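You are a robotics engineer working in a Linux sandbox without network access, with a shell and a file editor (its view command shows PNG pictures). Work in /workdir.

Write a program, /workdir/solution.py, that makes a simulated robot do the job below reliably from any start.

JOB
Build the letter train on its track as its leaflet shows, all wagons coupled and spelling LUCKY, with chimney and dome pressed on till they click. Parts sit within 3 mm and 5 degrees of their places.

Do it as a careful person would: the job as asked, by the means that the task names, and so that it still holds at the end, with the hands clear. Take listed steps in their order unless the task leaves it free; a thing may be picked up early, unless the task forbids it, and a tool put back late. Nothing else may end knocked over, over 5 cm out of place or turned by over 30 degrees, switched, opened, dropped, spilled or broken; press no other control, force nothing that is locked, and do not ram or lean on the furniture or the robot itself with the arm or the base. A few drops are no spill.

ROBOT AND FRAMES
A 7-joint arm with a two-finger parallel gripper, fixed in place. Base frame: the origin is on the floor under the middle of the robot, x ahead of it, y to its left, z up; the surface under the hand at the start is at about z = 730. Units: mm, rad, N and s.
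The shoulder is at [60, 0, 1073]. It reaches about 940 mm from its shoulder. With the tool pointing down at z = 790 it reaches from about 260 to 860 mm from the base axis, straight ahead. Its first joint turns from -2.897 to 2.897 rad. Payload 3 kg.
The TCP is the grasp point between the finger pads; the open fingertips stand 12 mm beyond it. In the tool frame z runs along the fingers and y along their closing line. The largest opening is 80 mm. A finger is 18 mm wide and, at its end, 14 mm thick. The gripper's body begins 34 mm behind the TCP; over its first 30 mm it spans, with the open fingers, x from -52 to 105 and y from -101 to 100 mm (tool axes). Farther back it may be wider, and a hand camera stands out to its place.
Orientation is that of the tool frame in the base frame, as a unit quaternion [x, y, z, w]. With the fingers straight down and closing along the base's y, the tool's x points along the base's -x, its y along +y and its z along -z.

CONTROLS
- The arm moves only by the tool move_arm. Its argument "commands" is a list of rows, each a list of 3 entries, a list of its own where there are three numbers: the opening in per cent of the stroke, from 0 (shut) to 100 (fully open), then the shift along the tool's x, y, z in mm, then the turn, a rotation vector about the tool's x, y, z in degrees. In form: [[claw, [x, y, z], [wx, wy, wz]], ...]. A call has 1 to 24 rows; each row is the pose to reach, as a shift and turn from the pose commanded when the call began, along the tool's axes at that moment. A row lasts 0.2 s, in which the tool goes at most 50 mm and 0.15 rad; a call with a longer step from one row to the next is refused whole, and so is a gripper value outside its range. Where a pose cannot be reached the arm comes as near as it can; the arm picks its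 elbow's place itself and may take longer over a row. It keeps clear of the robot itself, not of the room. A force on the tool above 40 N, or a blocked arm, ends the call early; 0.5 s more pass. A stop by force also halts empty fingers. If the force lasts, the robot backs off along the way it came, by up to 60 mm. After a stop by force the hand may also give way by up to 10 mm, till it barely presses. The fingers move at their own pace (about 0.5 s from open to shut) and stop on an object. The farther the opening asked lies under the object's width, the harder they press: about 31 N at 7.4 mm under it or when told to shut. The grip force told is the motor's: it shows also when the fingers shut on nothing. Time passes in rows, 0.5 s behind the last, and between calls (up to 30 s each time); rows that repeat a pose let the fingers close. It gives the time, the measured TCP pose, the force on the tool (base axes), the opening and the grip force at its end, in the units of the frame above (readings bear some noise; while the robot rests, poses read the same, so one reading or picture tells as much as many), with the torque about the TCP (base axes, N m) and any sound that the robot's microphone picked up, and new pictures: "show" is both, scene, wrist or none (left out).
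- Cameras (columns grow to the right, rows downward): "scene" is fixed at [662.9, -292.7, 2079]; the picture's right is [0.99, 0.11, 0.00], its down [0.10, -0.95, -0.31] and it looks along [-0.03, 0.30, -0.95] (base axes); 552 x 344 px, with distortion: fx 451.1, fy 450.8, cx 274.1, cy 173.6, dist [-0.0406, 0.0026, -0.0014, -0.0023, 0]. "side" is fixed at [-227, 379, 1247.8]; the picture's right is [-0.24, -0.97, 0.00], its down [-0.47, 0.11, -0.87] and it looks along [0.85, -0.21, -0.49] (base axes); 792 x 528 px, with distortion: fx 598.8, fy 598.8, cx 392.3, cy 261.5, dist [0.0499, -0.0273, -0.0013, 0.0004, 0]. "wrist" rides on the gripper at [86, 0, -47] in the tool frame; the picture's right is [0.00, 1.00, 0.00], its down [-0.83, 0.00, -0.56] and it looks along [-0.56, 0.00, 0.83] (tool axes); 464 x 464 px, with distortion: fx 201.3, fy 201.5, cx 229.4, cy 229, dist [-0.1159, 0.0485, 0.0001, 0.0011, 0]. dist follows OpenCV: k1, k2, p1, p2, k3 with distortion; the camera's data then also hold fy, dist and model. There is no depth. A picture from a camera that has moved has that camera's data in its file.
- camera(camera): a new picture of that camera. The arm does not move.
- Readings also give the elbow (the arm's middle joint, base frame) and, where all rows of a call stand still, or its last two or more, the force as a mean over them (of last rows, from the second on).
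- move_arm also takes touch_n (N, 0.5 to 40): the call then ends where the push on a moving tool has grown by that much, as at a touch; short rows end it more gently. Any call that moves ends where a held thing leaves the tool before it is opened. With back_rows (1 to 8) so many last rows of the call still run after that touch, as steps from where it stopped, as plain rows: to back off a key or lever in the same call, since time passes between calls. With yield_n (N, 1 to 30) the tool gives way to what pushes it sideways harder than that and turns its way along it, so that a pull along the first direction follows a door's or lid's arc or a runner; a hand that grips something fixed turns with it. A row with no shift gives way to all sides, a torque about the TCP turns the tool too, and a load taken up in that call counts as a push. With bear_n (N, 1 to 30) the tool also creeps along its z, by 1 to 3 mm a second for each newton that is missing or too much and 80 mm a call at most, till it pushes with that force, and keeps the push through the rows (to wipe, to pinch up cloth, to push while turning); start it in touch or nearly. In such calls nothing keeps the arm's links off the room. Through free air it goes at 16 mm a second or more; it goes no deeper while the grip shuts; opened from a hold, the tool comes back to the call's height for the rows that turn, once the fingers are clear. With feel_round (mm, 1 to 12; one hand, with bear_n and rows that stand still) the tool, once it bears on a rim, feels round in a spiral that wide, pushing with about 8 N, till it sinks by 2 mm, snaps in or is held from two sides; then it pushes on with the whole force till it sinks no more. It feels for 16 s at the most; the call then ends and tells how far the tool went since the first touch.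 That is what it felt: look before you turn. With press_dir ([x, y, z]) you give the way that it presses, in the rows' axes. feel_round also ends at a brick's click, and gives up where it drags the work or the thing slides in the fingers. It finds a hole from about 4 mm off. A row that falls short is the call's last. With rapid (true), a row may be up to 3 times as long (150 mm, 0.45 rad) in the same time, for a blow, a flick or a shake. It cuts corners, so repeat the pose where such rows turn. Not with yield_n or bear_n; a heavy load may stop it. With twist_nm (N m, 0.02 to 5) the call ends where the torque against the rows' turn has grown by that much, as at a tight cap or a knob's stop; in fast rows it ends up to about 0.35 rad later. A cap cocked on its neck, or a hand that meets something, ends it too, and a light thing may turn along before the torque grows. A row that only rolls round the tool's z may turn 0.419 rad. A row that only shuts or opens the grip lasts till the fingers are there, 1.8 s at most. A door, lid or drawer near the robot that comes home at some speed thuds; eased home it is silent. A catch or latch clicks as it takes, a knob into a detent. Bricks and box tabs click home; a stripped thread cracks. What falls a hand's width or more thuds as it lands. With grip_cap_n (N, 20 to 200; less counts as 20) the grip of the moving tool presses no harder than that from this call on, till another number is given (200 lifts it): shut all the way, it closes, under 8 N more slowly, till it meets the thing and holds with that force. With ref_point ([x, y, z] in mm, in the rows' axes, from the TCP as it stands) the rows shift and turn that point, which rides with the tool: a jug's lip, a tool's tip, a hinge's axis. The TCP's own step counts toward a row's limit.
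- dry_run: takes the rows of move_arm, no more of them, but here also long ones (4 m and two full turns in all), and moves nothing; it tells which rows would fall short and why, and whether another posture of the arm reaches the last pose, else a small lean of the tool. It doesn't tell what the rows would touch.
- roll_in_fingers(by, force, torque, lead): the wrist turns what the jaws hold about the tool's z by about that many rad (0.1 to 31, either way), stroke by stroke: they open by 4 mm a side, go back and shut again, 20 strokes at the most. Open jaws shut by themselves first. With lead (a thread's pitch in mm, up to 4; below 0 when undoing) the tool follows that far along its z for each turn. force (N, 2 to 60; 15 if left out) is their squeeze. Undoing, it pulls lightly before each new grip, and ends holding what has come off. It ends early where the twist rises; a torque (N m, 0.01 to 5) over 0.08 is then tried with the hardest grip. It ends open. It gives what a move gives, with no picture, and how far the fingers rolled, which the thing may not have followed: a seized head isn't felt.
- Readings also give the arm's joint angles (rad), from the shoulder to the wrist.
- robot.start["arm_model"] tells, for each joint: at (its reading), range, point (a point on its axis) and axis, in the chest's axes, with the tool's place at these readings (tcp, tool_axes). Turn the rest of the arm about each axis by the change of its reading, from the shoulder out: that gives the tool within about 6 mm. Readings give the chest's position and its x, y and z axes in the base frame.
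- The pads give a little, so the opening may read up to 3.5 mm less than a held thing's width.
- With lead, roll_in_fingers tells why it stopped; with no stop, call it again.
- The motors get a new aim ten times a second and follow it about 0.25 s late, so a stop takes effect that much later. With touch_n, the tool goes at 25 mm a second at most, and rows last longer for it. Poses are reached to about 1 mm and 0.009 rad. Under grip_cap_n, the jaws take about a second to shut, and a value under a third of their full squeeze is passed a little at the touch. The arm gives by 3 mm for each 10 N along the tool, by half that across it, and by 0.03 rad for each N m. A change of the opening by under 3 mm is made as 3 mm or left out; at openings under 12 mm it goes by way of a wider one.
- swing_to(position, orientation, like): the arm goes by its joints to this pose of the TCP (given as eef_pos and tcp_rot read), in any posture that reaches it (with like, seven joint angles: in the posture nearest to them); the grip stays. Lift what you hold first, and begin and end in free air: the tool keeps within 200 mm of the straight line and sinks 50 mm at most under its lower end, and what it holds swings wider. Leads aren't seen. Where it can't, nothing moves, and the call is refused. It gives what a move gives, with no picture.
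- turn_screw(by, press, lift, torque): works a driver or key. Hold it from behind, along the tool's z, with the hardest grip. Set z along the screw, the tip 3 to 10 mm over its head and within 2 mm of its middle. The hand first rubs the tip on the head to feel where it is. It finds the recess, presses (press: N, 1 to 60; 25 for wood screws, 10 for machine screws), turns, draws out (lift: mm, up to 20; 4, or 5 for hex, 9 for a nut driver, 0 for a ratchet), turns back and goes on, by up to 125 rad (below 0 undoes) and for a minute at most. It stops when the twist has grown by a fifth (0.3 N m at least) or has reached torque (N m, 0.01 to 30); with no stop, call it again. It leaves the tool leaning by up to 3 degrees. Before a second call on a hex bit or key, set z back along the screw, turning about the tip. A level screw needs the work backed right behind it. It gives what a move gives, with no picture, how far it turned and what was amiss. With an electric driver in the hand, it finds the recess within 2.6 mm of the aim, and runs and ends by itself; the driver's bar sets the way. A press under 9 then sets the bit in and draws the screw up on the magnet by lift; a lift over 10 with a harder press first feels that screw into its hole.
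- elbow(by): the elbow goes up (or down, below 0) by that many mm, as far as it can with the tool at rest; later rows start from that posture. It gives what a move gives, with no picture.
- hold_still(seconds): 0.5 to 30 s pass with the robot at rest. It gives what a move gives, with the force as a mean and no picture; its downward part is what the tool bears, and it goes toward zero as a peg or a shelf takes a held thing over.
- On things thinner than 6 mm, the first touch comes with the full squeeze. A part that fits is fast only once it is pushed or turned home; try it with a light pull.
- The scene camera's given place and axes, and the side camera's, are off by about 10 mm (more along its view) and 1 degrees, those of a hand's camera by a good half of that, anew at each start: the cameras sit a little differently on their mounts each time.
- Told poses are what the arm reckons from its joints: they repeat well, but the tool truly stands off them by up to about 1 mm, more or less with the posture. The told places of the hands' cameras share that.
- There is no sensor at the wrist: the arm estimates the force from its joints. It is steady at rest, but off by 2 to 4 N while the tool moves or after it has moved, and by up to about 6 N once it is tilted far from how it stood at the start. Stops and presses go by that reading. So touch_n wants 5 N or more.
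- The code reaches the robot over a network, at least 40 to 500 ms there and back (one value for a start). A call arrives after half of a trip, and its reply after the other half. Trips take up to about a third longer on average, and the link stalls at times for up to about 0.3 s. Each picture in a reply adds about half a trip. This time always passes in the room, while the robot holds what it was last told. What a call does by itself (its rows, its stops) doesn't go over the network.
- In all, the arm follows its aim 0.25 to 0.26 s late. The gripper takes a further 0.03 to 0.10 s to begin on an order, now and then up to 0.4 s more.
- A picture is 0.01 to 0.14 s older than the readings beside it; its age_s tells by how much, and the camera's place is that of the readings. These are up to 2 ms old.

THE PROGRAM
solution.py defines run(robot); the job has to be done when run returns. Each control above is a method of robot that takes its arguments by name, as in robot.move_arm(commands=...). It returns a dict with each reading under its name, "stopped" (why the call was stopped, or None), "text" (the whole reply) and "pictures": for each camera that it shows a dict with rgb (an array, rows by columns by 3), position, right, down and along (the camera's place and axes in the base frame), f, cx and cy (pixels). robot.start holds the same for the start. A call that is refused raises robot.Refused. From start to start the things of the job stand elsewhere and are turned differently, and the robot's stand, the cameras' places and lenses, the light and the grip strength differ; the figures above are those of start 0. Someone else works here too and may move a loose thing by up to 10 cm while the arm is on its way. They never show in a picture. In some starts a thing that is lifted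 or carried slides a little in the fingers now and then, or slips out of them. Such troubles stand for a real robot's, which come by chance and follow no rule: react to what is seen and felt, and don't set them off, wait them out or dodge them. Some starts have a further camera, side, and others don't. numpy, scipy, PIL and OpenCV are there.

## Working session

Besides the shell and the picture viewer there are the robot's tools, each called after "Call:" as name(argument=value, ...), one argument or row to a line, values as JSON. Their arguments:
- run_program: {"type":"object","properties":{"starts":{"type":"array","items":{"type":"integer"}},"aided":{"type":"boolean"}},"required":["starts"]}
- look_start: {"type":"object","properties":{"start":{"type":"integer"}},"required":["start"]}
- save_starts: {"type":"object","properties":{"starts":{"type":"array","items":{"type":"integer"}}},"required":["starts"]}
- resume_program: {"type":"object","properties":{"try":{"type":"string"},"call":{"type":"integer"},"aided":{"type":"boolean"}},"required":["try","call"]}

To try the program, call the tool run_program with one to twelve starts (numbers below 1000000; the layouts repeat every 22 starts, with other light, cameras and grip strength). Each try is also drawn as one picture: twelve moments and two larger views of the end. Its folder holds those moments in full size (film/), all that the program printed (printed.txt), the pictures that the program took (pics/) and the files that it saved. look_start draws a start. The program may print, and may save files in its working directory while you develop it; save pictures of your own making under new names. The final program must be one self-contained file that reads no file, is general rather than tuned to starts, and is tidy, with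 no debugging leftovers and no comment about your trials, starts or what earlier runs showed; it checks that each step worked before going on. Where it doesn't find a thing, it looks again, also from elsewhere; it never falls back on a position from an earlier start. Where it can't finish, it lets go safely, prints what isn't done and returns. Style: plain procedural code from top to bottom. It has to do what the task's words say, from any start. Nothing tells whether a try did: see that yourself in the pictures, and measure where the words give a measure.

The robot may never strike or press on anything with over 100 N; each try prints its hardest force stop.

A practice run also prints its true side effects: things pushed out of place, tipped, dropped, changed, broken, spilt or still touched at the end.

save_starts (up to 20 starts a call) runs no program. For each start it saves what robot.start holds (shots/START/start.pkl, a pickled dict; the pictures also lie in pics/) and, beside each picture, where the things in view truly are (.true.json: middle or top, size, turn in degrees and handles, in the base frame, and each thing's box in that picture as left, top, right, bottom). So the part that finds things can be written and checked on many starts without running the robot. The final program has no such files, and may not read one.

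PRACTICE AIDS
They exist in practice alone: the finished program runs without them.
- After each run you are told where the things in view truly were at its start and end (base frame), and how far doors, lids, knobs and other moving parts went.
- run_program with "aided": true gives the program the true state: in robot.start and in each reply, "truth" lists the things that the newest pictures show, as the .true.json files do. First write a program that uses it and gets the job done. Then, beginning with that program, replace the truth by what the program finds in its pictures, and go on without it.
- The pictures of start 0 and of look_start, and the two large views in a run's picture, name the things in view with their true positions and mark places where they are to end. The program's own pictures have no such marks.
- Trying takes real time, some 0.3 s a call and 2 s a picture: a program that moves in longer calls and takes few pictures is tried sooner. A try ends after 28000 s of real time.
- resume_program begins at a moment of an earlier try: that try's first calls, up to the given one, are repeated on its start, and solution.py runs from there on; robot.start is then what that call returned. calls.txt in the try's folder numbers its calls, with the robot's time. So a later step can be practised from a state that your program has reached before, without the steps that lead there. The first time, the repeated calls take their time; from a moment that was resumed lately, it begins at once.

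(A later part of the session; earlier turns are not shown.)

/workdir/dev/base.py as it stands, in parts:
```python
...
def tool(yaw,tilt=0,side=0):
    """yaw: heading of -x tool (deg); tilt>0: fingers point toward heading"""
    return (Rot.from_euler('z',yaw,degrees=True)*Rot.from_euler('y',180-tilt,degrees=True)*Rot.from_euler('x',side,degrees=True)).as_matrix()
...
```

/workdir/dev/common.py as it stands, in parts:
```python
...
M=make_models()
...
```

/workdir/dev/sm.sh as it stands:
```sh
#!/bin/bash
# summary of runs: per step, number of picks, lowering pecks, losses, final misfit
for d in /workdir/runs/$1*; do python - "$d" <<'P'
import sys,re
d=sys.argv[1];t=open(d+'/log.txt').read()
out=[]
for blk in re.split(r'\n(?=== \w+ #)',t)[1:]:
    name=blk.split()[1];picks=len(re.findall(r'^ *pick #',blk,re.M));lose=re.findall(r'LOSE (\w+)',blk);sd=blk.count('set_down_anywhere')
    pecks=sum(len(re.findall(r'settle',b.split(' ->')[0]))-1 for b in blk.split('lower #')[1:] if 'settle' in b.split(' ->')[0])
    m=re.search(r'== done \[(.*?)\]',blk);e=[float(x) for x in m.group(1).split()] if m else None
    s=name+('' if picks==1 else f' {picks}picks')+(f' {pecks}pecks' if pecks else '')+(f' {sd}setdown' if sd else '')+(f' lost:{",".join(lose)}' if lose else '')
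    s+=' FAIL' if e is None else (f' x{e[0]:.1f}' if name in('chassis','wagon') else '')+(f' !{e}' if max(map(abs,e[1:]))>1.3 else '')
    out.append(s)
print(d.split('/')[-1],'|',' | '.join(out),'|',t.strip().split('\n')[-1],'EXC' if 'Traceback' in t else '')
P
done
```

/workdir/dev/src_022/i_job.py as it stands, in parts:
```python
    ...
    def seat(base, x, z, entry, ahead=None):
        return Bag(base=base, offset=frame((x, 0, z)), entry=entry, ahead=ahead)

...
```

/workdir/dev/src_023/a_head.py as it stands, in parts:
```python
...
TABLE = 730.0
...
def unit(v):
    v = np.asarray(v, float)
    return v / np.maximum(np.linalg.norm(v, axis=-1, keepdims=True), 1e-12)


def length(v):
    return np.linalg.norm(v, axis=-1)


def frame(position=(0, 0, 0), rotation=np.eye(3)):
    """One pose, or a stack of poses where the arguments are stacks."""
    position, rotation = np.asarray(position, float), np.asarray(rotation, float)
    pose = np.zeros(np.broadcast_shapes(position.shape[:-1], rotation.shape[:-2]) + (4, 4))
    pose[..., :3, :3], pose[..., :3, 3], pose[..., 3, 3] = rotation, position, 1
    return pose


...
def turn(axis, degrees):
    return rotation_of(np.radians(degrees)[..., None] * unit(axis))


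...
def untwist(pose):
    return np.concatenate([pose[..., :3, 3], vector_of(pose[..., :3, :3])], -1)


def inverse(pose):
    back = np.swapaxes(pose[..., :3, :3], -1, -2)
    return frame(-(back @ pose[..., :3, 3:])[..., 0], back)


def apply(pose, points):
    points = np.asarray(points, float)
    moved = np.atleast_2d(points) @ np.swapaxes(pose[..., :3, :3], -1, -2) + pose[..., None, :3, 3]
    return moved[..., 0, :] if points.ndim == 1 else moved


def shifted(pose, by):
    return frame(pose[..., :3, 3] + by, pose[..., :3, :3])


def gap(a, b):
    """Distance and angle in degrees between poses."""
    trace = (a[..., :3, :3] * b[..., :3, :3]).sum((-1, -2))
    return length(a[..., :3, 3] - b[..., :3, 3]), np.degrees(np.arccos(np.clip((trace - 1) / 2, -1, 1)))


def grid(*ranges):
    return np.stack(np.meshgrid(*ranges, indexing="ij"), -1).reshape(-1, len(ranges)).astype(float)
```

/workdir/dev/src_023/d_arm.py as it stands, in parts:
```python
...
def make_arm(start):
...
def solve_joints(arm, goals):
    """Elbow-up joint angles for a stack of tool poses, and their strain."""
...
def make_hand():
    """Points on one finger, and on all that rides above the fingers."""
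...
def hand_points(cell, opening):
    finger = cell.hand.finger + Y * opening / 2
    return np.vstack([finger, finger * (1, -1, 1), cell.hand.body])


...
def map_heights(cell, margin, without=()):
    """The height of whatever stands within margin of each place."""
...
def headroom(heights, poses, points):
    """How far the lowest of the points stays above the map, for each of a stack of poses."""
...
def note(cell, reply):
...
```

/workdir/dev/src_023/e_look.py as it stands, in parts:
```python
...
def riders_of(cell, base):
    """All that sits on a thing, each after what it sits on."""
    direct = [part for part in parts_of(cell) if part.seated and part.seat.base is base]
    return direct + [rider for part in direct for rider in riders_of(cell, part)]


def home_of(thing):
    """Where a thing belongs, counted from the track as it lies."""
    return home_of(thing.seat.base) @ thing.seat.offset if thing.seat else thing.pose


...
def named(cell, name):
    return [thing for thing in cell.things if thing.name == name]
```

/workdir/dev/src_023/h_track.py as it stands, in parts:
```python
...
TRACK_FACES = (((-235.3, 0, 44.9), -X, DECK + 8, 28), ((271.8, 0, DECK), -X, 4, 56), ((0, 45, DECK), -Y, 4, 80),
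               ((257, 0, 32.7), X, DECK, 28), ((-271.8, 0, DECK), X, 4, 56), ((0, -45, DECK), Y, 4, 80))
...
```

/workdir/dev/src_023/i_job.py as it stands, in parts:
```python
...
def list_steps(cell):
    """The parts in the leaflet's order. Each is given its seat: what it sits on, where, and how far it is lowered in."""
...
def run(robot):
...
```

Call:
run_program(
  starts=[110,111,113,114,116,117,119,121],
  aided=true,
)

```text
start 110: the program ran to its end; ended at 1151 s after 615 calls; force stops 0; side effects: none; picture: runs/023_start110/film.png
truly, at the start (base frame, mm): display track middle [670.0, 273.0, 753.0], turned -45.0 degrees; engine chassis middle [236.0, 323.0, 755.0], turned 170.0 degrees; engine boiler middle [357.0, 422.0, 765.0], turned -45.0 degrees; engine cab middle [429.0, 349.0, 768.0], turned -45.0 degrees; cab roof middle [492.0, 286.0, 749.0], turned -45.0 degrees; train wagon middle [535.0, 65.0, 761.0], turned 20.0 degrees; red letter middle [720.0, 27.0, 768.0], turned -42.0 degrees; train wagon middle [603.0, 10.0, 761.0], turned 48.0 degrees; orange letter middle [943.0, -62.0, 761.0], turned 32.0 degrees; train wagon middle [658.0, -40.0, 761.0], turned 48.0 degrees; yellow letter middle [895.0, -2.0, 761.0], turned 4.0 degrees; train wagon middle [714.0, -91.0, 761.0], turned 48.0 degrees; green letter middle [616.0, 122.0, 768.0], turned -42.0 degrees; train wagon middle [767.0, -171.0, 761.0], turned 31.0 degrees; purple letter middle [668.0, 74.0, 768.0], turned -42.0 degrees; engine chimney middle [272.0, 415.0, 756.0], turned 165.0 degrees
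truly, at the end (base frame, mm): display track middle [670.0, 273.0, 753.0], turned -45.0 degrees; engine chassis middle [547.0, 395.0, 762.0], turned -45.0 degrees; engine boiler middle [527.0, 415.0, 794.0], turned -45.0 degrees; engine cab middle [564.0, 378.0, 797.0], turned -45.0 degrees; cab roof middle [564.0, 378.0, 830.0], turned -45.0 degrees; train wagon middle [821.0, 125.0, 762.0], turned -44.0 degrees; red letter middle [611.0, 332.0, 797.0], turned -44.0 degrees; train wagon middle [714.0, 229.0, 762.0], turned -45.0 degrees; orange letter middle [663.0, 280.0, 797.0], turned 135.0 degrees; train wagon middle [768.0, 177.0, 762.0], turned -44.0 degrees; yellow letter middle [715.0, 229.0, 797.0], turned -44.0 degrees; train wagon middle [610.0, 333.0, 762.0], turned -44.0 degrees; green letter middle [769.0, 176.0, 797.0], turned -44.0 degrees; train wagon middle [662.0, 281.0, 762.0], turned -45.0 degrees; purple letter middle [822.0, 125.0, 797.0], turned 135.0 degrees; engine chimney middle [515.0, 426.0, 829.0], turned 125.0 degrees
The train is built.

start 111: the program ran to its end; ended at 1573 s after 650 calls; force stops 0; side effects: none; picture: runs/023_start111/film.png
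truly, at the start (base frame, mm): display track middle [640.0, 464.0, 753.0], turned -44.0 degrees; engine chassis middle [308.0, 418.0, 758.0], turned 90.0 degrees; engine boiler middle [367.0, 560.0, 765.0], turned -45.0 degrees; engine cab middle [439.0, 487.0, 768.0], turned -45.0 degrees; cab roof middle [530.0, 349.0, 744.0], turned -16.0 degrees; train wagon middle [536.0, 221.0, 761.0], turned 93.0 degrees; red letter middle [728.0, 184.0, 768.0], turned -45.0 degrees; train wagon middle [611.0, 172.0, 761.0], turned 45.0 degrees; orange letter middle [855.0, 188.0, 761.0], turned 150.0 degrees; train wagon middle [664.0, 119.0, 761.0], turned 45.0 degrees; yellow letter middle [918.0, 43.0, 761.0], turned -177.0 degrees; train wagon middle [784.0, 123.0, 761.0], turned -131.0 degrees; green letter middle [629.0, 283.0, 768.0], turned -45.0 degrees; train wagon middle [759.0, -73.0, 748.0], turned -93.0 degrees; purple letter middle [679.0, 233.0, 768.0], turned -45.0 degrees; engine chimney middle [276.0, 608.0, 739.0], turned -172.0 degrees
truly, at the end (base frame, mm): display track middle [640.0, 464.0, 753.0], turned -44.0 degrees; engine chassis middle [514.0, 586.0, 762.0], turned -44.0 degrees; engine boiler middle [494.0, 605.0, 794.0], turned -44.0 degrees; engine cab middle [532.0, 569.0, 797.0], turned -44.0 degrees; cab roof middle [531.0, 569.0, 830.0], turned 136.0 degrees; train wagon middle [632.0, 472.0, 762.0], turned -44.0 degrees; red letter middle [580.0, 522.0, 797.0], turned -45.0 degrees; train wagon middle [685.0, 420.0, 762.0], turned -43.0 degrees; orange letter middle [633.0, 471.0, 797.0], turned 136.0 degrees; train wagon middle [579.0, 523.0, 762.0], turned -44.0 degrees; yellow letter middle [959.0, 97.0, 738.0], turned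 -14.0 degrees; train wagon middle [791.0, 317.0, 762.0], turned -44.0 degrees; green letter middle [629.0, 283.0, 768.0], turned -45.0 degrees; train wagon middle [739.0, 369.0, 762.0], turned -44.0 degrees; purple letter middle [679.0, 233.0, 768.0], turned -45.0 degrees; engine chimney middle [482.0, 617.0, 829.0], turned 46.0 degrees
Not done: K, Y, C

start 113: the program ran to its end; ended at 1275 s after 663 calls; force stops 0; side effects: none; picture: runs/023_start113/film.png
truly, at the start (base frame, mm): display track middle [336.0, 676.0, 753.0], turned 0.0 degrees; engine chassis middle [4.0, 425.0, 761.0], turned -151.0 degrees; engine boiler middle [-39.0, 531.0, 765.0], turned 4.0 degrees; engine cab middle [63.0, 539.0, 768.0], turned 4.0 degrees; cab roof middle [152.0, 546.0, 749.0], turned 4.0 degrees; train wagon middle [289.0, 447.0, 752.0], turned 98.0 degrees; red letter middle [485.0, 545.0, 768.0], turned 0.0 degrees; train wagon middle [410.0, 454.0, 761.0], turned 90.0 degrees; orange letter middle [721.0, 606.0, 761.0], turned 133.0 degrees; train wagon middle [492.0, 400.0, 754.0], turned -85.0 degrees; yellow letter middle [555.0, 545.0, 768.0], turned 0.0 degrees; train wagon middle [653.0, 603.0, 754.0], turned 103.0 degrees; green letter middle [345.0, 545.0, 768.0], turned 0.0 degrees; train wagon middle [667.0, 426.0, 761.0], turned 28.0 degrees; purple letter middle [415.0, 545.0, 768.0], turned 0.0 degrees; engine chimney middle [112.0, 419.0, 756.0], turned 126.0 degrees
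truly, at the end (base frame, mm): display track middle [275.0, 676.0, 753.0], turned 0.0 degrees; engine chassis middle [101.0, 675.0, 762.0], turned 0.0 degrees; engine boiler middle [73.0, 676.0, 794.0], turned 0.0 degrees; engine cab middle [126.0, 676.0, 797.0], turned -1.0 degrees; cab roof middle [126.0, 676.0, 830.0], turned 179.0 degrees; train wagon middle [413.0, 676.0, 762.0], turned 0.0 degrees; red letter middle [191.0, 675.0, 797.0], turned 1.0 degrees; train wagon middle [190.0, 675.0, 762.0], turned 1.0 degrees; orange letter middle [265.0, 676.0, 797.0], turned 180.0 degrees; train wagon middle [338.0, 676.0, 762.0], turned 0.0 degrees; yellow letter middle [340.0, 676.0, 797.0], turned 0.0 degrees; train wagon middle [487.0, 676.0, 762.0], turned 0.0 degrees; green letter middle [414.0, 676.0, 797.0], turned 0.0 degrees; train wagon middle [264.0, 676.0, 762.0], turned 0.0 degrees; purple letter middle [489.0, 676.0, 797.0], turned -180.0 degrees; engine chimney middle [57.0, 676.0, 829.0], turned 156.0 degrees
Not done: the track is not back in its place.
The train is built.

start 114: the program ran to its end; ended at 1263 s after 654 calls; force stops 0; side effects: none; picture: runs/023_start114/film.png
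truly, at the start (base frame, mm): display track middle [256.0, 714.0, 753.0], turned 2.0 degrees; engine chassis middle [-9.0, 500.0, 761.0], turned -4.0 degrees; engine boiler middle [-31.0, 597.0, 765.0], turned -4.0 degrees; engine cab middle [70.0, 590.0, 768.0], turned -4.0 degrees; cab roof middle [160.0, 585.0, 749.0], turned -4.0 degrees; train wagon middle [289.0, 493.0, 752.0], turned 10.0 degrees; red letter middle [485.0, 595.0, 768.0], turned 0.0 degrees; train wagon middle [410.0, 504.0, 761.0], turned 90.0 degrees; orange letter middle [567.0, 688.0, 761.0], turned -84.0 degrees; train wagon middle [485.0, 504.0, 761.0], turned 90.0 degrees; yellow letter middle [637.0, 681.0, 761.0], turned 88.0 degrees; train wagon middle [565.0, 441.0, 754.0], turned -84.0 degrees; green letter middle [345.0, 595.0, 768.0], turned 0.0 degrees; train wagon middle [679.0, 504.0, 752.0], turned 95.0 degrees; purple letter middle [415.0, 595.0, 768.0], turned 0.0 degrees; engine chimney middle [185.0, 476.0, 756.0], turned -147.0 degrees
truly, at the end (base frame, mm): display track middle [256.0, 714.0, 753.0], turned 2.0 degrees; engine chassis middle [82.0, 710.0, 762.0], turned 1.0 degrees; engine boiler middle [54.0, 709.0, 794.0], turned 1.0 degrees; engine cab middle [107.0, 710.0, 797.0], turned 1.0 degrees; cab roof middle [107.0, 710.0, 830.0], turned 1.0 degrees; train wagon middle [393.0, 718.0, 762.0], turned 1.0 degrees; red letter middle [171.0, 712.0, 797.0], turned 1.0 degrees; train wagon middle [170.0, 712.0, 762.0], turned 1.0 degrees; orange letter middle [246.0, 715.0, 797.0], turned 2.0 degrees; train wagon middle [245.0, 715.0, 762.0], turned 2.0 degrees; yellow letter middle [320.0, 717.0, 797.0], turned 1.0 degrees; train wagon middle [319.0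, 717.0, 762.0], turned 1.0 degrees; green letter middle [394.0, 718.0, 797.0], turned 2.0 degrees; train wagon middle [467.0, 721.0, 762.0], turned 2.0 degrees; purple letter middle [468.0, 721.0, 797.0], turned -178.0 degrees; engine chimney middle [38.0, 709.0, 829.0], turned 152.0 degrees
The train is built.

start 116: the program ran to its end; ended at 1269 s after 664 calls; force stops 0; side effects: none; picture: runs/023_start116/film.png
truly, at the start (base frame, mm): display track middle [598.0, 538.0, 753.0], turned -44.0 degrees; engine chassis middle [242.0, 545.0, 761.0], turned 165.0 degrees; engine boiler middle [315.0, 590.0, 765.0], turned -40.0 degrees; engine cab middle [393.0, 526.0, 768.0], turned -40.0 degrees; cab roof middle [497.0, 375.0, 742.0], turned 165.0 degrees; train wagon middle [472.0, 220.0, 753.0], turned -95.0 degrees; red letter middle [693.0, 219.0, 768.0], turned -45.0 degrees; train wagon middle [575.0, 208.0, 761.0], turned 45.0 degrees; orange letter middle [865.0, 181.0, 761.0], turned -56.0 degrees; train wagon middle [628.0, 155.0, 761.0], turned 45.0 degrees; yellow letter middle [742.0, 170.0, 768.0], turned -45.0 degrees; train wagon middle [681.0, 102.0, 761.0], turned 45.0 degrees; green letter middle [594.0, 318.0, 768.0], turned -45.0 degrees; train wagon middle [791.0, 32.0, 752.0], turned -112.0 degrees; purple letter middle [727.0, 297.0, 738.0], turned 155.0 degrees; engine chimney middle [361.0, 385.0, 756.0], turned -158.0 degrees
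truly, at the end (base frame, mm): display track middle [598.0, 538.0, 753.0], turned -44.0 degrees; engine chassis middle [472.0, 660.0, 762.0], turned -44.0 degrees; engine boiler middle [452.0, 679.0, 794.0], turned -44.0 degrees; engine cab middle [490.0, 643.0, 797.0], turned -44.0 degrees; cab roof middle [490.0, 643.0, 830.0], turned -44.0 degrees; train wagon middle [697.0, 444.0, 762.0], turned -44.0 degrees; red letter middle [537.0, 596.0, 797.0], turned -44.0 degrees; train wagon middle [643.0, 495.0, 762.0], turned -43.0 degrees; orange letter middle [591.0, 545.0, 797.0], turned -44.0 degrees; train wagon middle [537.0, 597.0, 762.0], turned -44.0 degrees; yellow letter middle [645.0, 494.0, 797.0], turned -43.0 degrees; train wagon middle [590.0, 546.0, 762.0], turned -44.0 degrees; green letter middle [698.0, 443.0, 797.0], turned -44.0 degrees; train wagon middle [751.0, 391.0, 762.0], turned -44.0 degrees; purple letter middle [752.0, 390.0, 797.0], turned 136.0 degrees; engine chimney middle [440.0, 691.0, 829.0], turned -164.0 degrees
The train is built.

start 117: the program ran to its end; ended at 1672 s after 729 calls; force stops 0; side effects: none; picture: runs/023_start117/film.png
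truly, at the start (base frame, mm): display track middle [225.0, 720.0, 753.0], turned 0.0 degrees; engine chassis middle [-54.0, 451.0, 761.0], turned -108.0 degrees; engine boiler middle [-88.0, 580.0, 765.0], turned 1.0 degrees; engine cab middle [13.0, 582.0, 768.0], turned 1.0 degrees; cab roof middle [208.0, 561.0, 740.0], turned -89.0 degrees; train wagon middle [285.0, 504.0, 761.0], turned 90.0 degrees; red letter middle [435.0, 595.0, 768.0], turned 0.0 degrees; train wagon middle [370.0, 442.0, 752.0], turned 102.0 degrees; orange letter middle [548.0, 430.0, 761.0], turned -153.0 degrees; train wagon middle [460.0, 540.0, 761.0], turned 167.0 degrees; yellow letter middle [552.0, 687.0, 761.0], turned 44.0 degrees; train wagon middle [669.0, 582.0, 744.0], turned -92.0 degrees; green letter middle [295.0, 595.0, 768.0], turned 0.0 degrees; train wagon middle [646.0, 443.0, 747.0], turned 157.0 degrees; purple letter middle [365.0, 595.0, 768.0], turned 0.0 degrees; engine chimney middle [127.0, 644.0, 746.0], turned 98.0 degrees
truly, at the end (base frame, mm): display track middle [225.0, 720.0, 753.0], turned 0.0 degrees; engine chassis middle [52.0, 721.0, 762.0], turned 0.0 degrees; engine boiler middle [24.0, 721.0, 794.0], turned 0.0 degrees; engine cab middle [76.0, 721.0, 797.0], turned 0.0 degrees; cab roof middle [76.0, 721.0, 830.0], turned -180.0 degrees; train wagon middle [215.0, 721.0, 762.0], turned 0.0 degrees; red letter middle [141.0, 721.0, 797.0], turned 0.0 degrees; train wagon middle [363.0, 720.0, 762.0], turned 1.0 degrees; orange letter middle [216.0, 721.0, 797.0], turned 180.0 degrees; train wagon middle [140.0, 721.0, 762.0], turned 0.0 degrees; yellow letter middle [290.0, 720.0, 797.0], turned -1.0 degrees; train wagon middle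 [437.0, 720.0, 762.0], turned 0.0 degrees; green letter middle [364.0, 720.0, 797.0], turned 1.0 degrees; train wagon middle [288.0, 720.0, 762.0], turned -1.0 degrees; purple letter middle [438.0, 720.0, 797.0], turned 180.0 degrees; engine chimney middle [7.0, 721.0, 829.0], turned 169.0 degrees
The train is built.

start 119: the program ran to its end; ended at 1559 s after 728 calls; force stops 0; side effects: none; picture: runs/023_start119/film.png
truly, at the start (base frame, mm): display track middle [688.0, 258.0, 753.0], turned -45.0 degrees; engine chassis middle [432.0, 204.0, 761.0], turned -173.0 degrees; engine boiler middle [395.0, 376.0, 765.0], turned -45.0 degrees; engine cab middle [467.0, 304.0, 768.0], turned -45.0 degrees; cab roof middle [603.0, 195.0, 742.0], turned -68.0 degrees; train wagon middle [590.0, 81.0, 761.0], turned -82.0 degrees; red letter middle [764.0, 7.0, 768.0], turned -45.0 degrees; train wagon middle [646.0, -4.0, 761.0], turned 45.0 degrees; orange letter middle [919.0, 0.0, 738.0], turned -60.0 degrees; train wagon middle [699.0, -57.0, 761.0], turned 45.0 degrees; yellow letter middle [936.0, -150.0, 761.0], turned -92.0 degrees; train wagon middle [732.0, -135.0, 761.0], turned -130.0 degrees; green letter middle [665.0, 106.0, 768.0], turned -45.0 degrees; train wagon middle [889.0, -202.0, 744.0], turned 135.0 degrees; purple letter middle [714.0, 57.0, 768.0], turned -45.0 degrees; engine chimney middle [229.0, 362.0, 739.0], turned -56.0 degrees
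truly, at the end (base frame, mm): display track middle [688.0, 258.0, 753.0], turned -45.0 degrees; engine chassis middle [565.0, 381.0, 762.0], turned -45.0 degrees; engine boiler middle [545.0, 402.0, 794.0], turned -45.0 degrees; engine cab middle [582.0, 364.0, 797.0], turned 135.0 degrees; cab roof middle [582.0, 364.0, 830.0], turned 135.0 degrees; train wagon middle [786.0, 162.0, 762.0], turned -44.0 degrees; red letter middle [629.0, 316.0, 797.0], turned -45.0 degrees; train wagon middle [680.0, 266.0, 762.0], turned -44.0 degrees; orange letter middle [681.0, 265.0, 797.0], turned -44.0 degrees; train wagon middle [628.0, 317.0, 762.0], turned -46.0 degrees; yellow letter middle [734.0, 213.0, 797.0], turned -45.0 degrees; train wagon middle [733.0, 214.0, 762.0], turned -45.0 degrees; green letter middle [787.0, 161.0, 797.0], turned -44.0 degrees; train wagon middle [838.0, 109.0, 762.0], turned -45.0 degrees; purple letter middle [839.0, 108.0, 797.0], turned -45.0 degrees; engine chimney middle [533.0, 413.0, 829.0], turned -91.0 degrees
The train is built.

start 121: the program ran to its end; ended at 1989 s after 947 calls; force stops 0; side effects: none; picture: runs/023_start121/film.png
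truly, at the start (base frame, mm): display track middle [726.0, 428.0, 753.0], turned -42.0 degrees; engine chassis middle [432.0, 444.0, 761.0], turned 125.0 degrees; engine boiler middle [425.0, 562.0, 765.0], turned -45.0 degrees; engine cab middle [497.0, 490.0, 768.0], turned -45.0 degrees; cab roof middle [579.0, 318.0, 742.0], turned 78.0 degrees; train wagon middle [630.0, 243.0, 761.0], turned 72.0 degrees; red letter middle [799.0, 184.0, 768.0], turned -45.0 degrees; train wagon middle [657.0, 146.0, 761.0], turned -143.0 degrees; orange letter middle [857.0, -74.0, 761.0], turned -130.0 degrees; train wagon middle [734.0, 119.0, 761.0], turned 45.0 degrees; yellow letter middle [849.0, 134.0, 768.0], turned -45.0 degrees; train wagon middle [948.0, 121.0, 751.0], turned -117.0 degrees; green letter middle [700.0, 283.0, 768.0], turned -45.0 degrees; train wagon middle [757.0, 18.0, 753.0], turned 148.0 degrees; purple letter middle [750.0, 233.0, 768.0], turned -45.0 degrees; engine chimney middle [358.0, 389.0, 739.0], turned -129.0 degrees
truly, at the end (base frame, mm): display track middle [591.0, 550.0, 753.0], turned -43.0 degrees; engine chassis middle [464.0, 669.0, 762.0], turned -43.0 degrees; engine boiler middle [443.0, 688.0, 794.0], turned -42.0 degrees; engine cab middle [482.0, 653.0, 797.0], turned -43.0 degrees; cab roof middle [482.0, 653.0, 830.0], turned -43.0 degrees; train wagon middle [638.0, 508.0, 762.0], turned -44.0 degrees; red letter middle [531.0, 608.0, 797.0], turned -43.0 degrees; train wagon middle [584.0, 558.0, 762.0], turned -43.0 degrees; orange letter middle [585.0, 557.0, 797.0], turned -43.0 degrees; train wagon middle [530.0, 608.0, 762.0], turned -43.0 degrees; yellow letter middle [639.0, 507.0, 797.0], turned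 -44.0 degrees; train wagon middle [747.0, 408.0, 762.0], turned -43.0 degrees; green letter middle [694.0, 457.0, 797.0], turned -42.0 degrees; train wagon middle [693.0, 458.0, 762.0], turned -42.0 degrees; purple letter middle [748.0, 407.0, 797.0], turned 137.0 degrees; engine chimney middle [431.0, 699.0, 829.0], turned 21.0 degrees
Not done: the track is not back in its place.
The train is built.
```

```bash
cd /workdir && dev/sm.sh 023 && for d in runs/023_*; do echo $d; grep -h '^ *true ' $d/log.txt | tail -1; done; cat dev/lg.sh
```

```text
023_start110 | chassis x0.1 | wagon x-0.6 | wagon x-0.4 | wagon x-1.2 | wagon x-0.8 | wagon x-0.7 | boiler | cab | roof | chimney | dome | L | U | C | K | Y | END t1151 real 1501 cpu 158 rss 360 
023_start111 | chassis x0.7 | wagon 2picks 1setdown x0.1 | wagon x-0.4 | wagon x-1.1 | wagon x0.3 | wagon x-0.1 | boiler | cab | roof | chimney | dome | L | U | C lost:C FAIL | C 0picks FAIL | END t1571 real 1765 cpu 171 rss 361 
023_start113 | chassis x-0.0 | wagon x0.1 | wagon x0.2 | wagon x0.8 | wagon x-0.7 | wagon 2picks x0.6 | boiler 2picks 1setdown | cab | roof | chimney | dome | L | U | C | K | Y | END t1275 real 1602 cpu 168 rss 358 
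023_start114 | chassis x-0.3 | wagon x-0.2 | wagon x0.3 | wagon x0.3 | wagon x-0.3 | wagon 2picks x-0.1 | boiler | cab | roof | chimney | dome | L | U | C 2picks | K 1pecks | Y | END t1263 real 1605 cpu 161 rss 356 
023_start116 | chassis x-0.2 | wagon x-0.8 | wagon x-0.6 | wagon x-0.8 | wagon x0.7 | wagon 2picks x-0.8 | boiler | cab | roof 2pecks | chimney | dome | L | U | C | K | Y 2picks | END t1269 real 1534 cpu 139 rss 363 
023_start117 | chassis x-0.8 | wagon x-0.0 | wagon x-0.1 | wagon 2picks lost:wagon x-0.5 | wagon 1pecks x-1.3 | wagon 2picks x0.5 | boiler | cab 2picks lost:cab | roof | chimney 2picks 1setdown | dome 3pecks | L | U | C | K | Y | END t1671 real 1914 cpu 159 rss 361 
023_start119 | chassis x0.1 | wagon x-0.0 | wagon x-0.3 | wagon x0.1 | wagon x-0.5 | wagon 2picks x-0.1 | boiler | cab 2picks 1pecks lost:cab | roof | chimney | dome | L | U 2picks lost:U | C | K | Y 2picks | END t1558 real 1814 cpu 178 rss 361 
023_start121 | chassis x-0.7 | wagon 2picks lost:wagon x-0.3 | wagon 2pecks x0.5 | wagon x-0.7 | wagon 3pecks x0.2 | wagon 3picks 1setdown x0.1 | boiler | cab | roof | chimney 2picks | dome | L 8picks 7setdown | U | C | K | Y | END t1988 real 2293 cpu 230 rss 364 
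runs/023_start110
true track est [ 1.  -0.3] | 0.6(-0.2) | -0.4(-1.0) | 0.4(-0.5) | 0.1(-0.6) | -0.8(-1.4) | 0.1(-0.6)
runs/023_start111
true track est [ 0.3 -0.2] | -1.6(-0.9) | -0.1(-0.6) | 0.1(-0.1) | -0.4(-0.5) | 0.2(0.4) | -0.3(-0.1)
runs/023_start113
true track est [-0.4 -1. ] | -0.2(0.1) | 1.0(0.8) | -0.0(-0.6) | -0.0(-0.7) | 1.0(0.4) | -0.0(-0.3)
runs/023_start114
true track est [0.4 0.6] | -0.2(0.4) | 0.0(-0.3) | -0.0(-0.2) | -1.1(-0.7) | 0.0(-0.2) | 0.1(-0.0)
runs/023_start116
true track est [-0.5 -0.2] | -1.6(-0.6) | -0.5(0.2) | -0.4(-0.1) | -0.8(-0.3) | 1.1(1.0) | 0.1(-0.1)
runs/023_start117
true track est [ 0.3 -0.1] | 0.8(0.2) | -0.1(-0.4) | -0.1(-0.1) | 0.9(0.8) | 0.9(0.4) | 0.9(0.5)
runs/023_start119
true track est [ 1.2 -0.8] | -0.1(-0.8) | -0.1(-0.4) | 0.8(-0.0) | 0.1(-0.1) | -0.4(-0.6) | 0.4(0.2)
runs/023_start121
true track est [-0.   0.3] | -0.2(-0.1) | -0.0(0.7) | 0.3(0.6) | 0.8(0.3) | 0.4(1.0) | -0.1(0.3)
#!/bin/bash
# lg.sh RUN 'from-pattern' NLINES [exclude-regex]
sed -n "/$2/,\$p" /workdir/runs/$1/log.txt | grep -v "w[0-9.]*  joints allow a turn about the tool's z of$" | sed "s/ | joints allow.*//; s/ joints allow.*//; s/stopped in row \([0-9]*\): the force on the tool changed.*/TOUCH/" | grep -v "${4:-zzzz}" | cut -c1-140 | head -$3
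```

```bash
cd /workdir && dev/lg.sh 023_start111 '^== C #' 60 'refit\|settle'
```

```text
== C #507 t1191 real 1449
  examine C #507
   -> True [918.   42.4 761.8] up [-0. -0.  1.] [-0.24 -0.08  0.5 ] [-0.4  0.1  0.2]
  plan C cost 3.7 y[0. 1. 0.] z[-0.5   0.   -0.87] at[ 0.4  0.  50. ] w13.7 o23 tw0 lean 30 q[ 0.05  1.24  0.    1.    0.02  0.38 -3.17] pla
  pick #514
    #518 t1225 move_arm z789.7 F[-0.2  0.  -0.4] w22.7  
   -> True width 14.0 for 13.7
  in hand True [-0.06 -0.17  0.01] [-0.5  0.2  0.2]
  place wagon [ 0. -0. 28.] up[-0.  0.  1.] lean 29 q[0.47 1.12 0.01 0.94 0.5  1.3  1.05]
  lower #521
    #522 t1234 move_arm z843.5 F[ 1.5 -1.5 -0.4] w0.0 stopped in row 20: the held thing left the tool; the command 
    LOSE C
    travel False [327.1 155.5] q [0.47 1.12 0.01 0.94 0.5  1.3  1.05] now [ 0.08  1.07  0.15  1.07 -0.08  0.74 -1.67]
   -> False empty
  look_for #522
    search C m420 p0.99 s1.08 e0.80 (array([959.,  96., 738.]), array([ 0.01,  1.  , -0.05]))
   -> True
  examine C #529
   -> True [959.7  96.1 738.3] up [-0.    1.   -0.05] [0.45 0.21 0.01] [ 0.1  0.1 -0.4]
  plan C None 1.2s
  plan C None 1.8s
  blockers []
  examine C #536
   -> True [959.6  96.2 738.2] up [-0.    1.   -0.05] [-0.1  -0.07 -0.07] [-0.1  0.1  0. ]
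  plan C None 1.2s
  plan C None 1.1s
  blockers []
  examine C #544
   -> True [959.8  96.2 738.1] up [-0.    1.   -0.05] [ 0.12 -0.06  0.05] [ 0.2  0.1 -0.2]
  plan C None 1.2s
  plan C None 1.2s
  blockers []
  examine C #551
   -> True [959.6  96.1 738.2] up [-0.    1.   -0.05] [-0.09 -0.01  0.09] [-0.2 -0.1  0.1]
  plan C None 1.1s
  plan C None 1.1s
  blockers []
== FAILED
true track est [ 0.4 -0.1] | -1.6(-0.8) | -0.1(-1.4) | 0.1(-0.1) | -0.4(-0.8) | 0.2(0.1) | -0.3(-0.1)
review #559
  find_track #559
   -> True
  track moved [ 0.04 -0.06  0.  ] [0. 0. 0.] at [-1.31 -5.08  0.21] [ 0.   0.1 -0.1]
  rolled chassis by 0.0 to -0.8 1.6s
  rolled wagon by 0.0 to -0.1 0.7s
  rolled wagon by 0.0 to -0.8 0.8s
  rolled wagon by 0.6 to -0.8 0.6s
  rolled wagon by 0.0 to 0.1 0.6s
  rolled wagon by 0.0 to -0.1 0.4s
 -> True
REVIEW chassis [-1.3 -0.1 -1. ] | wagon [-0.4  0.4 -0.3] | wagon [-0.7  0.5 -0.4] | wagon [-0.8 -0.1 -0.3] | wagon [ 0.3  0.3 -0.3] | wagon 
true track est [ 0.4 -0.2] | -1.6(-1.3) | -0.1(-0.8) | 0.1(-0.4) | -0.4(-0.7) | 0.1(0.3) | -0.3(-0.2)
== C #585 t1395 real 1630
  examine C #585
   -> True [959.6  96.1 738.2] up [-0.01  1.   -0.05] [-0.04  0.09 -0.01] [ 0.2  0.1 -0.2]
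  plan C None 0.9s
  plan C None 0.9s
  blockers []
  examine C #592
   -> True [959.5  96.2 738.2] up [-0.    1.   -0.05] [-0.09 -0.09 -0.05] [-0.2 -0.   0.2]
```

```bash
cd /workdir && dev/lg.sh 023_start113 '^== Y #' 200 'refit\|rolled\|REVIEW' | sed -n '14,80p'; echo; dev/lg.sh 023_start121 '^== Y #' 200 'refit\|rolled\|REVIEW' | sed -n '14,60p'
```

```text
    #624 t1202 move_arm z808.5 F[ 0.1 -1.9  2.9] w14.0  
   -> True [-0.2   0.51  0.87] [-0.   0.1 -0.3]
  drawn 0.1 0.1
  let_go #624
  examine Y #626
   -> True [487.9 675.5 797.4] up [-0.  0.  1.] [-0.74 -0.09 -0.27] [ 0.2 -0.5  0.1]
== done [0.37 0.08 0.54] [ -0.    0.  179.9]
true track est [-0.3 -1. ] | -0.2(0.5) | 0.9(0.5) | -0.1(-0.8) | -0.1(-0.6) | 0.9(0.2) | -0.1(-0.3)
move_track #634
  shift [60.43  0.   -0.  ]
  push_track #634
   -> False
  shift [60.43  0.   -0.  ]
  push_track #634
   -> False
  shift [60.43  0.   -0.  ]
  push_track #634
   -> False
  shift [60.43  0.   -0.  ]
  push_track #634
   -> False
  shift [60.43  0.   -0.  ]
  push_track #634
   -> False
  shift [60.43  0.   -0.  ]
  push_track #634
   -> False
 -> False
review #634
  find_track #634
   -> True
  track moved [-0.13  0.09 -0.23] [ 0.2 -0.1 -0. ] at [-58.85   3.05  -0.21] [-0.1 -0.   0.3]
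 -> True
true track est [-0.4 -1. ] | -0.2(0.1) | 1.0(0.8) | -0.0(-0.6) | -0.0(-0.7) | 1.0(0.4) | -0.0(-0.3)
true_up #660
 -> False
true_up #660
 -> False
true_up #660
 -> False
move_track #660
  shift [60.55  0.   -0.  ]
  push_track #660
   -> False
  shift [60.55  0.   -0.  ]
  push_track #660
   -> False
  shift [60.55  0.   -0.  ]
  push_track #660
   -> False
  shift [60.55  0.   -0.  ]
  push_track #660
   -> False
  shift [60.55  0.   -0.  ]
  push_track #660
   -> False
  shift [60.55  0.   -0.  ]
  push_track #660
   -> False
 -> False
TRUE track est [-0.4 -1. ] | chassis [-0.2 -0.3  0.5] t0 | cab [0.7 0.6 0.8] t0 | L [-0.3 -0.7  0.3] t0 | boiler [0.  0.8 0.6] t0 | K [ 0.7 
END t1275 real 1602 cpu 168 rss 358

    #907 t1896 move_arm z808.6 F[ 0.  -1.   3.8] w14.0  
   -> True [-0.04  0.12  0.68] [ 0.1 -0.  -0.2]
  drawn 0.1 0.1
  let_go #907
  examine Y #909
   -> True [747.8 406.4 797.3] up [-0.  0.  1.] [-0.12  0.05 -0.27] [-0.2 -0.   0. ]
== done [-0.02  0.22  0.44] [  -0.1   -0.2 -179.9]
true track est [0.1 0.4] | -0.2(-0.4) | -0.0(0.5) | 0.3(0.5) | 0.8(0.1) | 0.4(0.5) | -0.1(0.3)
move_track #918
  shift [181.78   0.     0.  ]
  push_track #918
   -> False
  shift [181.78   0.     0.  ]
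  push_track #918
   -> False
  shift [181.78   0.     0.  ]
  push_track #918
   -> False
  shift [181.78   0.     0.  ]
  push_track #918
   -> False
  shift [181.78   0.     0.  ]
  push_track #918
   -> False
  shift [181.78   0.     0.  ]
  push_track #918
   -> False
 -> False
review #918
  find_track #918
   -> True
  track moved [-0.09 -0.04  0.13] [ 0.1 -0.   0. ] at [-194.98  -16.87    0.1 ] [ 0. -0. -0.]
 -> True
true track est [-0.   0.3] | -0.2(-0.1) | -0.0(0.7) | 0.3(0.6) | 0.8(0.3) | 0.4(1.0) | -0.1(0.3)
true_up #944
 -> False
true_up #944
 -> False
true_up #944
 -> False
move_track #944
  shift [181.87   0.    -0.  ]
  push_track #944
   -> False
  shift [181.87   0.    -0.  ]
  push_track #944
   -> False
```

```bash
cd /workdir/dev && cat common.py && cat > st.py <<'E'
from common import *
import glob
def load(run,call=10**9):
    d='/workdir/runs/'+run;s=int(run.split('start')[1])%22
    c=pickle.load(open(d+'/cell.pkl','rb'));sh=[x for x in pickle.load(open(d+'/shots.pkl','rb')) if x['call']<=call][-1]
    st=pickle.load(open(f'/workdir/shots/{s}/start.pkl','rb'))
    cell=Bag(things=[Bag(name=n,model=M[n],pose=p,seated=False,last_seen=None,doubtful=False,latched=False,seat=None) for n,p in sh['things']],held=None,table=TABLE,arm=make_arm(st),hand=make_hand(),bench=c['bench'],shunned=[],models=M,clicked=False,lens=c['lens'],mount=sh['mount'],white=c['white'],opening=80);note(cell,st)
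    cell.tool=sh['tool'];cell.joints=solve_joints(cell.arm,cell.tool[None])[0][0]
    tr=cell.things[0]
    W=named(cell,'wagon');on=[w for w in W if w.pose is not None and abs(apply(inverse(tr.pose),w.pose[:3,3])[1])<5]
    on.sort(key=lambda w:apply(inverse(tr.pose),w.pose[:3,3])[0]);P=[w.pose for w in on]+[w.pose for w in W if not any(w is o for o in on)]
    steps=list_steps(cell)
    for w,p in zip(steps[1:6],P): w.pose=p
    for p in steps:
        p.seated=p.pose is not None and (p.seat.base.seat is None or p.seat.base.seated) and gap(p.pose,home_of(p))[0]<6
    return cell,steps
E
cat > q10.py <<'E'
from st import *
cell,steps=load(sys.argv[1]);track=cell.things[0];print([p.seated for p in steps])
for t in cell.things[:4]: print(t.name,untwist(inverse(track.pose)@t.pose).round(2))
shift=np.array([float(sys.argv[2]),0,0])
way, along = unit(shift), track.pose[:3, :3] @ unit(shift)
across, riders = np.cross(Z, way), [track] + riders_of(cell, track)
everything, fixed = map_heights(cell, 3), map_heights(cell, 5, riders)
for (edge, face_way, floor, spread), (lean, tilt, spin), share in product(TRACK_FACES, grid(np.arange(-45, 46, 15), (0, -20, 20), (0, 180)), (1,)):
    if face_way @ way > .9:
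        rotation = turn(way, tilt) @ turn(across, lean) @ np.c_[way, -across, -Z] @ turn(Z, spin)
        opening = 0 if tilt else spread
        fingers = hand_points(cell, opening)[:2 * len(cell.hand.finger)] @ rotation.T
        height = floor + 2.5 - fingers[:, 2].min()
        tips = fingers[fingers[:, 2] + height < edge[2] + 3]
        place = np.array(edge) * (1, 1, 0) + Z * height - way * ((tips @ way).max() + 6) - across * (tips @ across).mean()
        start = track.pose @ frame(place, rotation)
        tools = shifted(start, np.linspace(0, share * length(shift) + 6, 6)[:, None] * along)
        points = hand_points(cell, opening)
        if edge[0]<0 and tilt==0 or 0: print(edge[0],lean,tilt,spin,headroom(everything, tools[:1], points).round(),headroom(fixed, tools, points).round(),solve_joints(cell.arm, tools)[1].round(1))
E
python q10.py 023_start113 60
```

```text
import sys,pickle,glob,time,os,json
SRC='/workdir/src/'
for _f in sorted(glob.glob(SRC+'[a-z]*.py')): exec(compile(open(_f).read(),_f,'exec'),globals())
sys.path.insert(0,'/workdir/dev');from mont import mont
np.set_printoptions(suppress=True,linewidth=200,precision=2)
NAMES={'display track':'track','engine chassis':'chassis','engine boiler':'boiler','engine cab':'cab','cab roof':'roof','train wagon':'wagon','red letter':'L','orange letter':'U','yellow letter':'C','green letter':'K','purple letter':'Y','engine chimney':'chimney'}
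SURV={int(f.split('start')[1].split('/')[0]):f for f in sorted(glob.glob('/workdir/runs/00[78]_*/survey.pkl'))}
SURV=dict(sorted(SURV.items()))
M=make_models()
def load(s):
    d=pickle.load(open(SURV[s],'rb'));V=[]
    for x in d['views']:
        v=make_view(x['p']);v.tool=x['tool'];v.width=x['width'];V.append(v)
    return V,d['start']
def true_pose(t):
    m=M[NAMES[t['name']]];R=turn(Z,t['yaw']);return frame(np.array(t['centre'])-R@m.middle,R)
COL=np.array([(128,128,128),(40,90,130),(90,160,220),(255,255,150),(0,0,0),(0,0,255),(0,128,255),(0,230,255),(0,170,0),(255,80,0),(180,0,140),(255,255,255),(255,0,255)],np.uint8)
def canvas(lo,hi,n=900):
    im=np.full((n,n,3),255,np.uint8);lo=np.array(lo,float);hi=np.array(hi,float)
    f=lambda p:(((np.asarray(p)-lo)/(hi-lo)*(1,-1)+(0,1))*n).astype(int)
    for g in np.arange(-3,3,.5):
        x,y=f((g,g));cv2.line(im,(int(x),0),(int(x),n),(220,220,220));cv2.line(im,(0,int(y)),(n,int(y)),(220,220,220));cv2.putText(im,str(g),(int(x),n-5),0,.4,(0,0,0));cv2.putText(im,str(g),(0,int(y)),0,.4,(0,0,0))
    def put(P,c):
        for p in f(P): cv2.circle(im,(int(p[0]),int(p[1])),1,[int(a) for a in c],-1)
    return im,put
def run_views(run,ns):
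    run=run if os.path.isdir(run) else glob.glob(f'/workdir/runs/{run}')[0]
    fs=sorted([f for f in glob.glob(run+'/pics/*_wrist.png') if not os.path.basename(f).startswith('000_')],key=lambda f:int(os.path.basename(f).split('_')[0]))
    shots={s['n']:s for s in pickle.load(open(run+'/shots.pkl','rb'))};st=pickle.load(open(run+'/cell.pkl','rb'))
    s=shots[ns[-1]]
    cell=Bag(things=[Bag(name=a,model=M[a],pose=p,seated=False,doubtful=False,last_seen=None,seat=None) for a,p in s['things'] if a],mount=s['mount'] if ns[-1]>20 else st['mount'],white=st['white'],bench=st['bench'],lens=st['lens'],held=None,table=TABLE,models=M,shunned=[],hand=make_hand())
    cell.arm=make_arm(pickle.load(open(f"/workdir/shots/{int(run.split('start')[1])%22}/start.pkl",'rb')))
    V=[]
    for n in ns:
        j=json.load(open(fs[n-1][:-3]+'json'));j['rgb']=cv2.imread(fs[n-1])[...,::-1].copy();v=make_view(j);v.raw=j['rgb'];v.width=shots[n]['width'];v.tool=shots[n]['tool'];V.append(prepare(cell,v))
    return cell,V
def D(a,b):
    u=untwist(inverse(a)@b);return f'{u[:3].round(2)} {np.degrees(u[3:]).round(1)}'
def F(f): return 'None' if f is None else f'm{f.merit:.0f} p{f.paint:.2f} s{f.shown:.2f} e{f.edges:.2f}'
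def resurvey(run,n=15):
    cell,V=run_views(run,list(range(1,n+1)))
    cell.things=[Bag(name=a,model=M[a],pose=None,seated=False,doubtful=False,last_seen=None,seat=None) for a in ["track", "engine board", "letter board", "leaflet", "chassis", "cab", "L", "boiler", "K",*["wagon"] * 5, "Y", "C", "dome", "U", "roof", "chimney"]]
    cell.mount=np.eye(4);cell.mount=mount_from_pads(cell,V)
    ok=find_furniture(cell,[prepare(cell,v) for v in V]);refine_mount(cell,V,(5,4,3,3,2,2))
    return cell,[prepare(cell,v) for v in V],ok
[np.True_, np.True_, np.True_, np.True_, np.True_, np.True_, np.True_, np.True_, np.True_, np.True_, np.True_, np.True_, np.True_, np.True_, np.True_, np.True_]
track [0. 0. 0. 0. 0. 0.]
engine board [-219.34 -186.87   -0.49   -0.      0.      0.07]
letter board [ 209.22 -181.03   -0.48   -0.      0.     -0.  ]
leaflet [-83.03 106.56   1.96   0.     0.     0.2 ]
-271.8 -45.0 0.0 0.0 [-12.] [-27. -40. -54. -52. -47. -43.] [0.3 0.3 0.3 0.3 0.3 0.3]
-271.8 -45.0 0.0 180.0 [-32.] [-32. -39. -53. -52. -46. -43.] [inf inf inf inf inf inf]
-271.8 -30.0 0.0 0.0 [-28.] [-31. -40. -47. -41. -36. -31.] [0.2 0.2 0.2 0.2 0.2 0.2]
-271.8 -30.0 0.0 180.0 [-27.] [-32. -41. -46. -41. -35. -31.] [inf inf inf inf inf inf]
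-271.8 -15.0 0.0 0.0 [-41.] [-35. -38. -36. -31. -26. -24.] [0.1 0.1 0.1 0.1 0.1 0.1]
-271.8 -15.0 0.0 180.0 [-31.] [-34. -38. -36. -31. -25. -23.] [inf inf inf 1.3 1.2 1.2]
-271.8 0.0 0.0 0.0 [-60.] [-36. -32. -27. -23. -20. -15.] [0. 0. 0. 0. 0. 0.]
-271.8 0.0 0.0 180.0 [-53.] [-34. -32. -27. -23. -20. -15.] [0. 0. 0. 0. 0. 0.]
-271.8 15.0 0.0 0.0 [-85.] [-29. -25. -22. -18. -13.  -7.] [0.1 0.1 0.1 0.1 0.1 0.1]
-271.8 15.0 0.0 180.0 [-67.] [-29. -24. -20. -17. -11.  -8.] [0.1 0.1 0.1 0.1 0.1 0.1]
-271.8 30.0 0.0 0.0 [-108.] [-34. -28. -23. -17. -12.  -8.] [0.3 0.3 0.2 0.2 0.2 0.2]
-271.8 30.0 0.0 180.0 [-83.] [-32. -27. -23. -18. -13.  -9.] [0.3 0.3 0.2 0.2 0.2 0.2]
-271.8 45.0 0.0 0.0 [-136.] [-39. -35. -32. -32. -32. -32.] [0.3 0.3 0.3 0.3 0.3 0.3]
-271.8 45.0 0.0 180.0 [-102.] [-42. -36. -33. -27. -22. -16.] [0.3 0.3 0.3 0.3 0.3 0.3]
```

```bash
cd /workdir && dev/lg.sh 023_start121 '^== L #' 42 'settle' 
```

```text
== L #600 t1260 real 1533
  examine L #600
    refit L pic168x3 m228 p1.00 s0.70 e0.72 [ 0.03 -0.04 -0.06] [0.  0.  0.1]
   -> True [798.8 183.6 768.1] up [ 0. -0.  1.] [ 0.03 -0.04 -0.06] [0.  0.  0.1]
  plan L cost 2.9 y[ 0. -1.  0.] z[ 0.  0. -1.] at[-12.    0.   30.3] w13.7 o23 tw0 lean 0 q[ 0.26  1.05 -0.    1.19 -0.    0.9  -2.1 ] plac
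  pick #606
    refit L pic169x1 m161 p1.00 s0.48 e0.64 [-0.19  0.13  0.4 ] [ 0.  -0.1 -0. ]
    #611 t1287 move_arm z777.4 F[0.  0.3 1.7] w22.6  
   -> True width 14.0 for 13.7
    refit L pic170x1 m131 p0.91 s0.32 e0.71 [-0.06 -0.45  0.08] [-0.1 -0.1 -0.3]
    refit L pic170x1 m136 p0.92 s0.32 e0.73 [-0.27 -0.46 -0.08] [-0.1 -0.3 -0.3]
  in hand True [ 0.12 -0.33  0.05] [ 0.1 -0.1 -0.3]
  place wagon [ 0. -0. 28.] up[-0.  0.  1.] lean 0 q[ 0.93  1.06  0.    1.09  0.01  0.99 -1.49]
  lower #614
      refit L pic171x1 m35 p0.00 s0.00 e0.50 [ 0.11 -0.05  0.22] [ 0.2 -0.8 -0.9]
      refit L pic171x1 m43 p0.00 s0.00 e0.54 [ 0.13  0.01 -0.01] [ 0.4 -1.9 -1.1]
    in hand False [0. 0. 0.] [0. 0. 0.]
   -> False [-0.85 -1.78 23.49] [ 0.  -0.1  0.4]
    refit L pic172x1 m36 p0.00 s0.00 e0.51 [ 0.04 -0.03  0.24] [ 0.2 -0.6 -0.9]
    refit L pic172x1 m42 p0.00 s0.00 e0.53 [-0.06  0.03  0.06] [ 0.4 -1.3 -1.1]
  in hand False [0. 0. 0.] [0. 0. 0.]
  set_down_anywhere #618
    #620 t1307 move_arm z787.7 F[1.2 0.8 6.1] w14.0  
    let_go #620
  examine L #622
    refit L pic175x3 m248 p1.00 s0.92 e0.68 [ 0.76  0.52 -0.5 ] [ 0.1 -0.4 -0.4]
   -> True [430.8 508.6 778.3] up [ 0. -0.  1.] [ 0.76  0.52 -0.5 ] [ 0.1 -0.4 -0.4]
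  plan L cost 2.9 y[ 0. -1.  0.] z[ 0.  0. -1.] at[-12.    0.   30.3] w13.7 o23 tw0 lean 0 q[ 0.96  0.67 -0.    1.88 -0.    0.59 -1.45] plac
  pick #630
    refit L pic176x1 m209 p1.00 s0.79 e0.63 [-0.16  0.11 -0.17] [0.1 0.2 0.2]
    #634 t1338 move_arm z787.3 F[ 0.1 -0.1  1.9] w22.6  
   -> True width 14.0 for 13.7
    refit L pic177x1 m196 p0.97 s0.70 e0.73 [-0.59 -0.95  0.5 ] [-0.1  0.5  0.1]
    refit L pic177x1 m197 p0.97 s0.70 e0.73 [-0.62 -0.95  0.47] [-0.1  0.1  0. ]
  in hand True [ 0.3  -0.93  0.61] [0.1 0.5 0.1]
  place wagon [ 0. -0. 28.] up[-0.  0.  1.] lean 0 q[ 0.93  1.06  0.    1.09  0.01  0.99 -1.49]
  lower #637
      refit L pic178x1 m38 p0.00 s0.00 e0.52 [-0.17 -0.43  0.4 ] [ 0.2 -0.3 -0.5]
      refit L pic178x1 m39 p0.00 s0.00 e0.52 [ 0.03 -0.38  0.26] [ 0.4 -1.8 -0.7]
    in hand False [0. 0. 0.] [0. 0. 0.]
   -> False [-0.32 -0.52 23.24] [-0.4 -0.2 -0.1]
    refit L pic179x1 m41 p0.00 s0.00 e0.53 [-0.23 -0.47  0.36] [ 0.1 -0.  -0.3]
```

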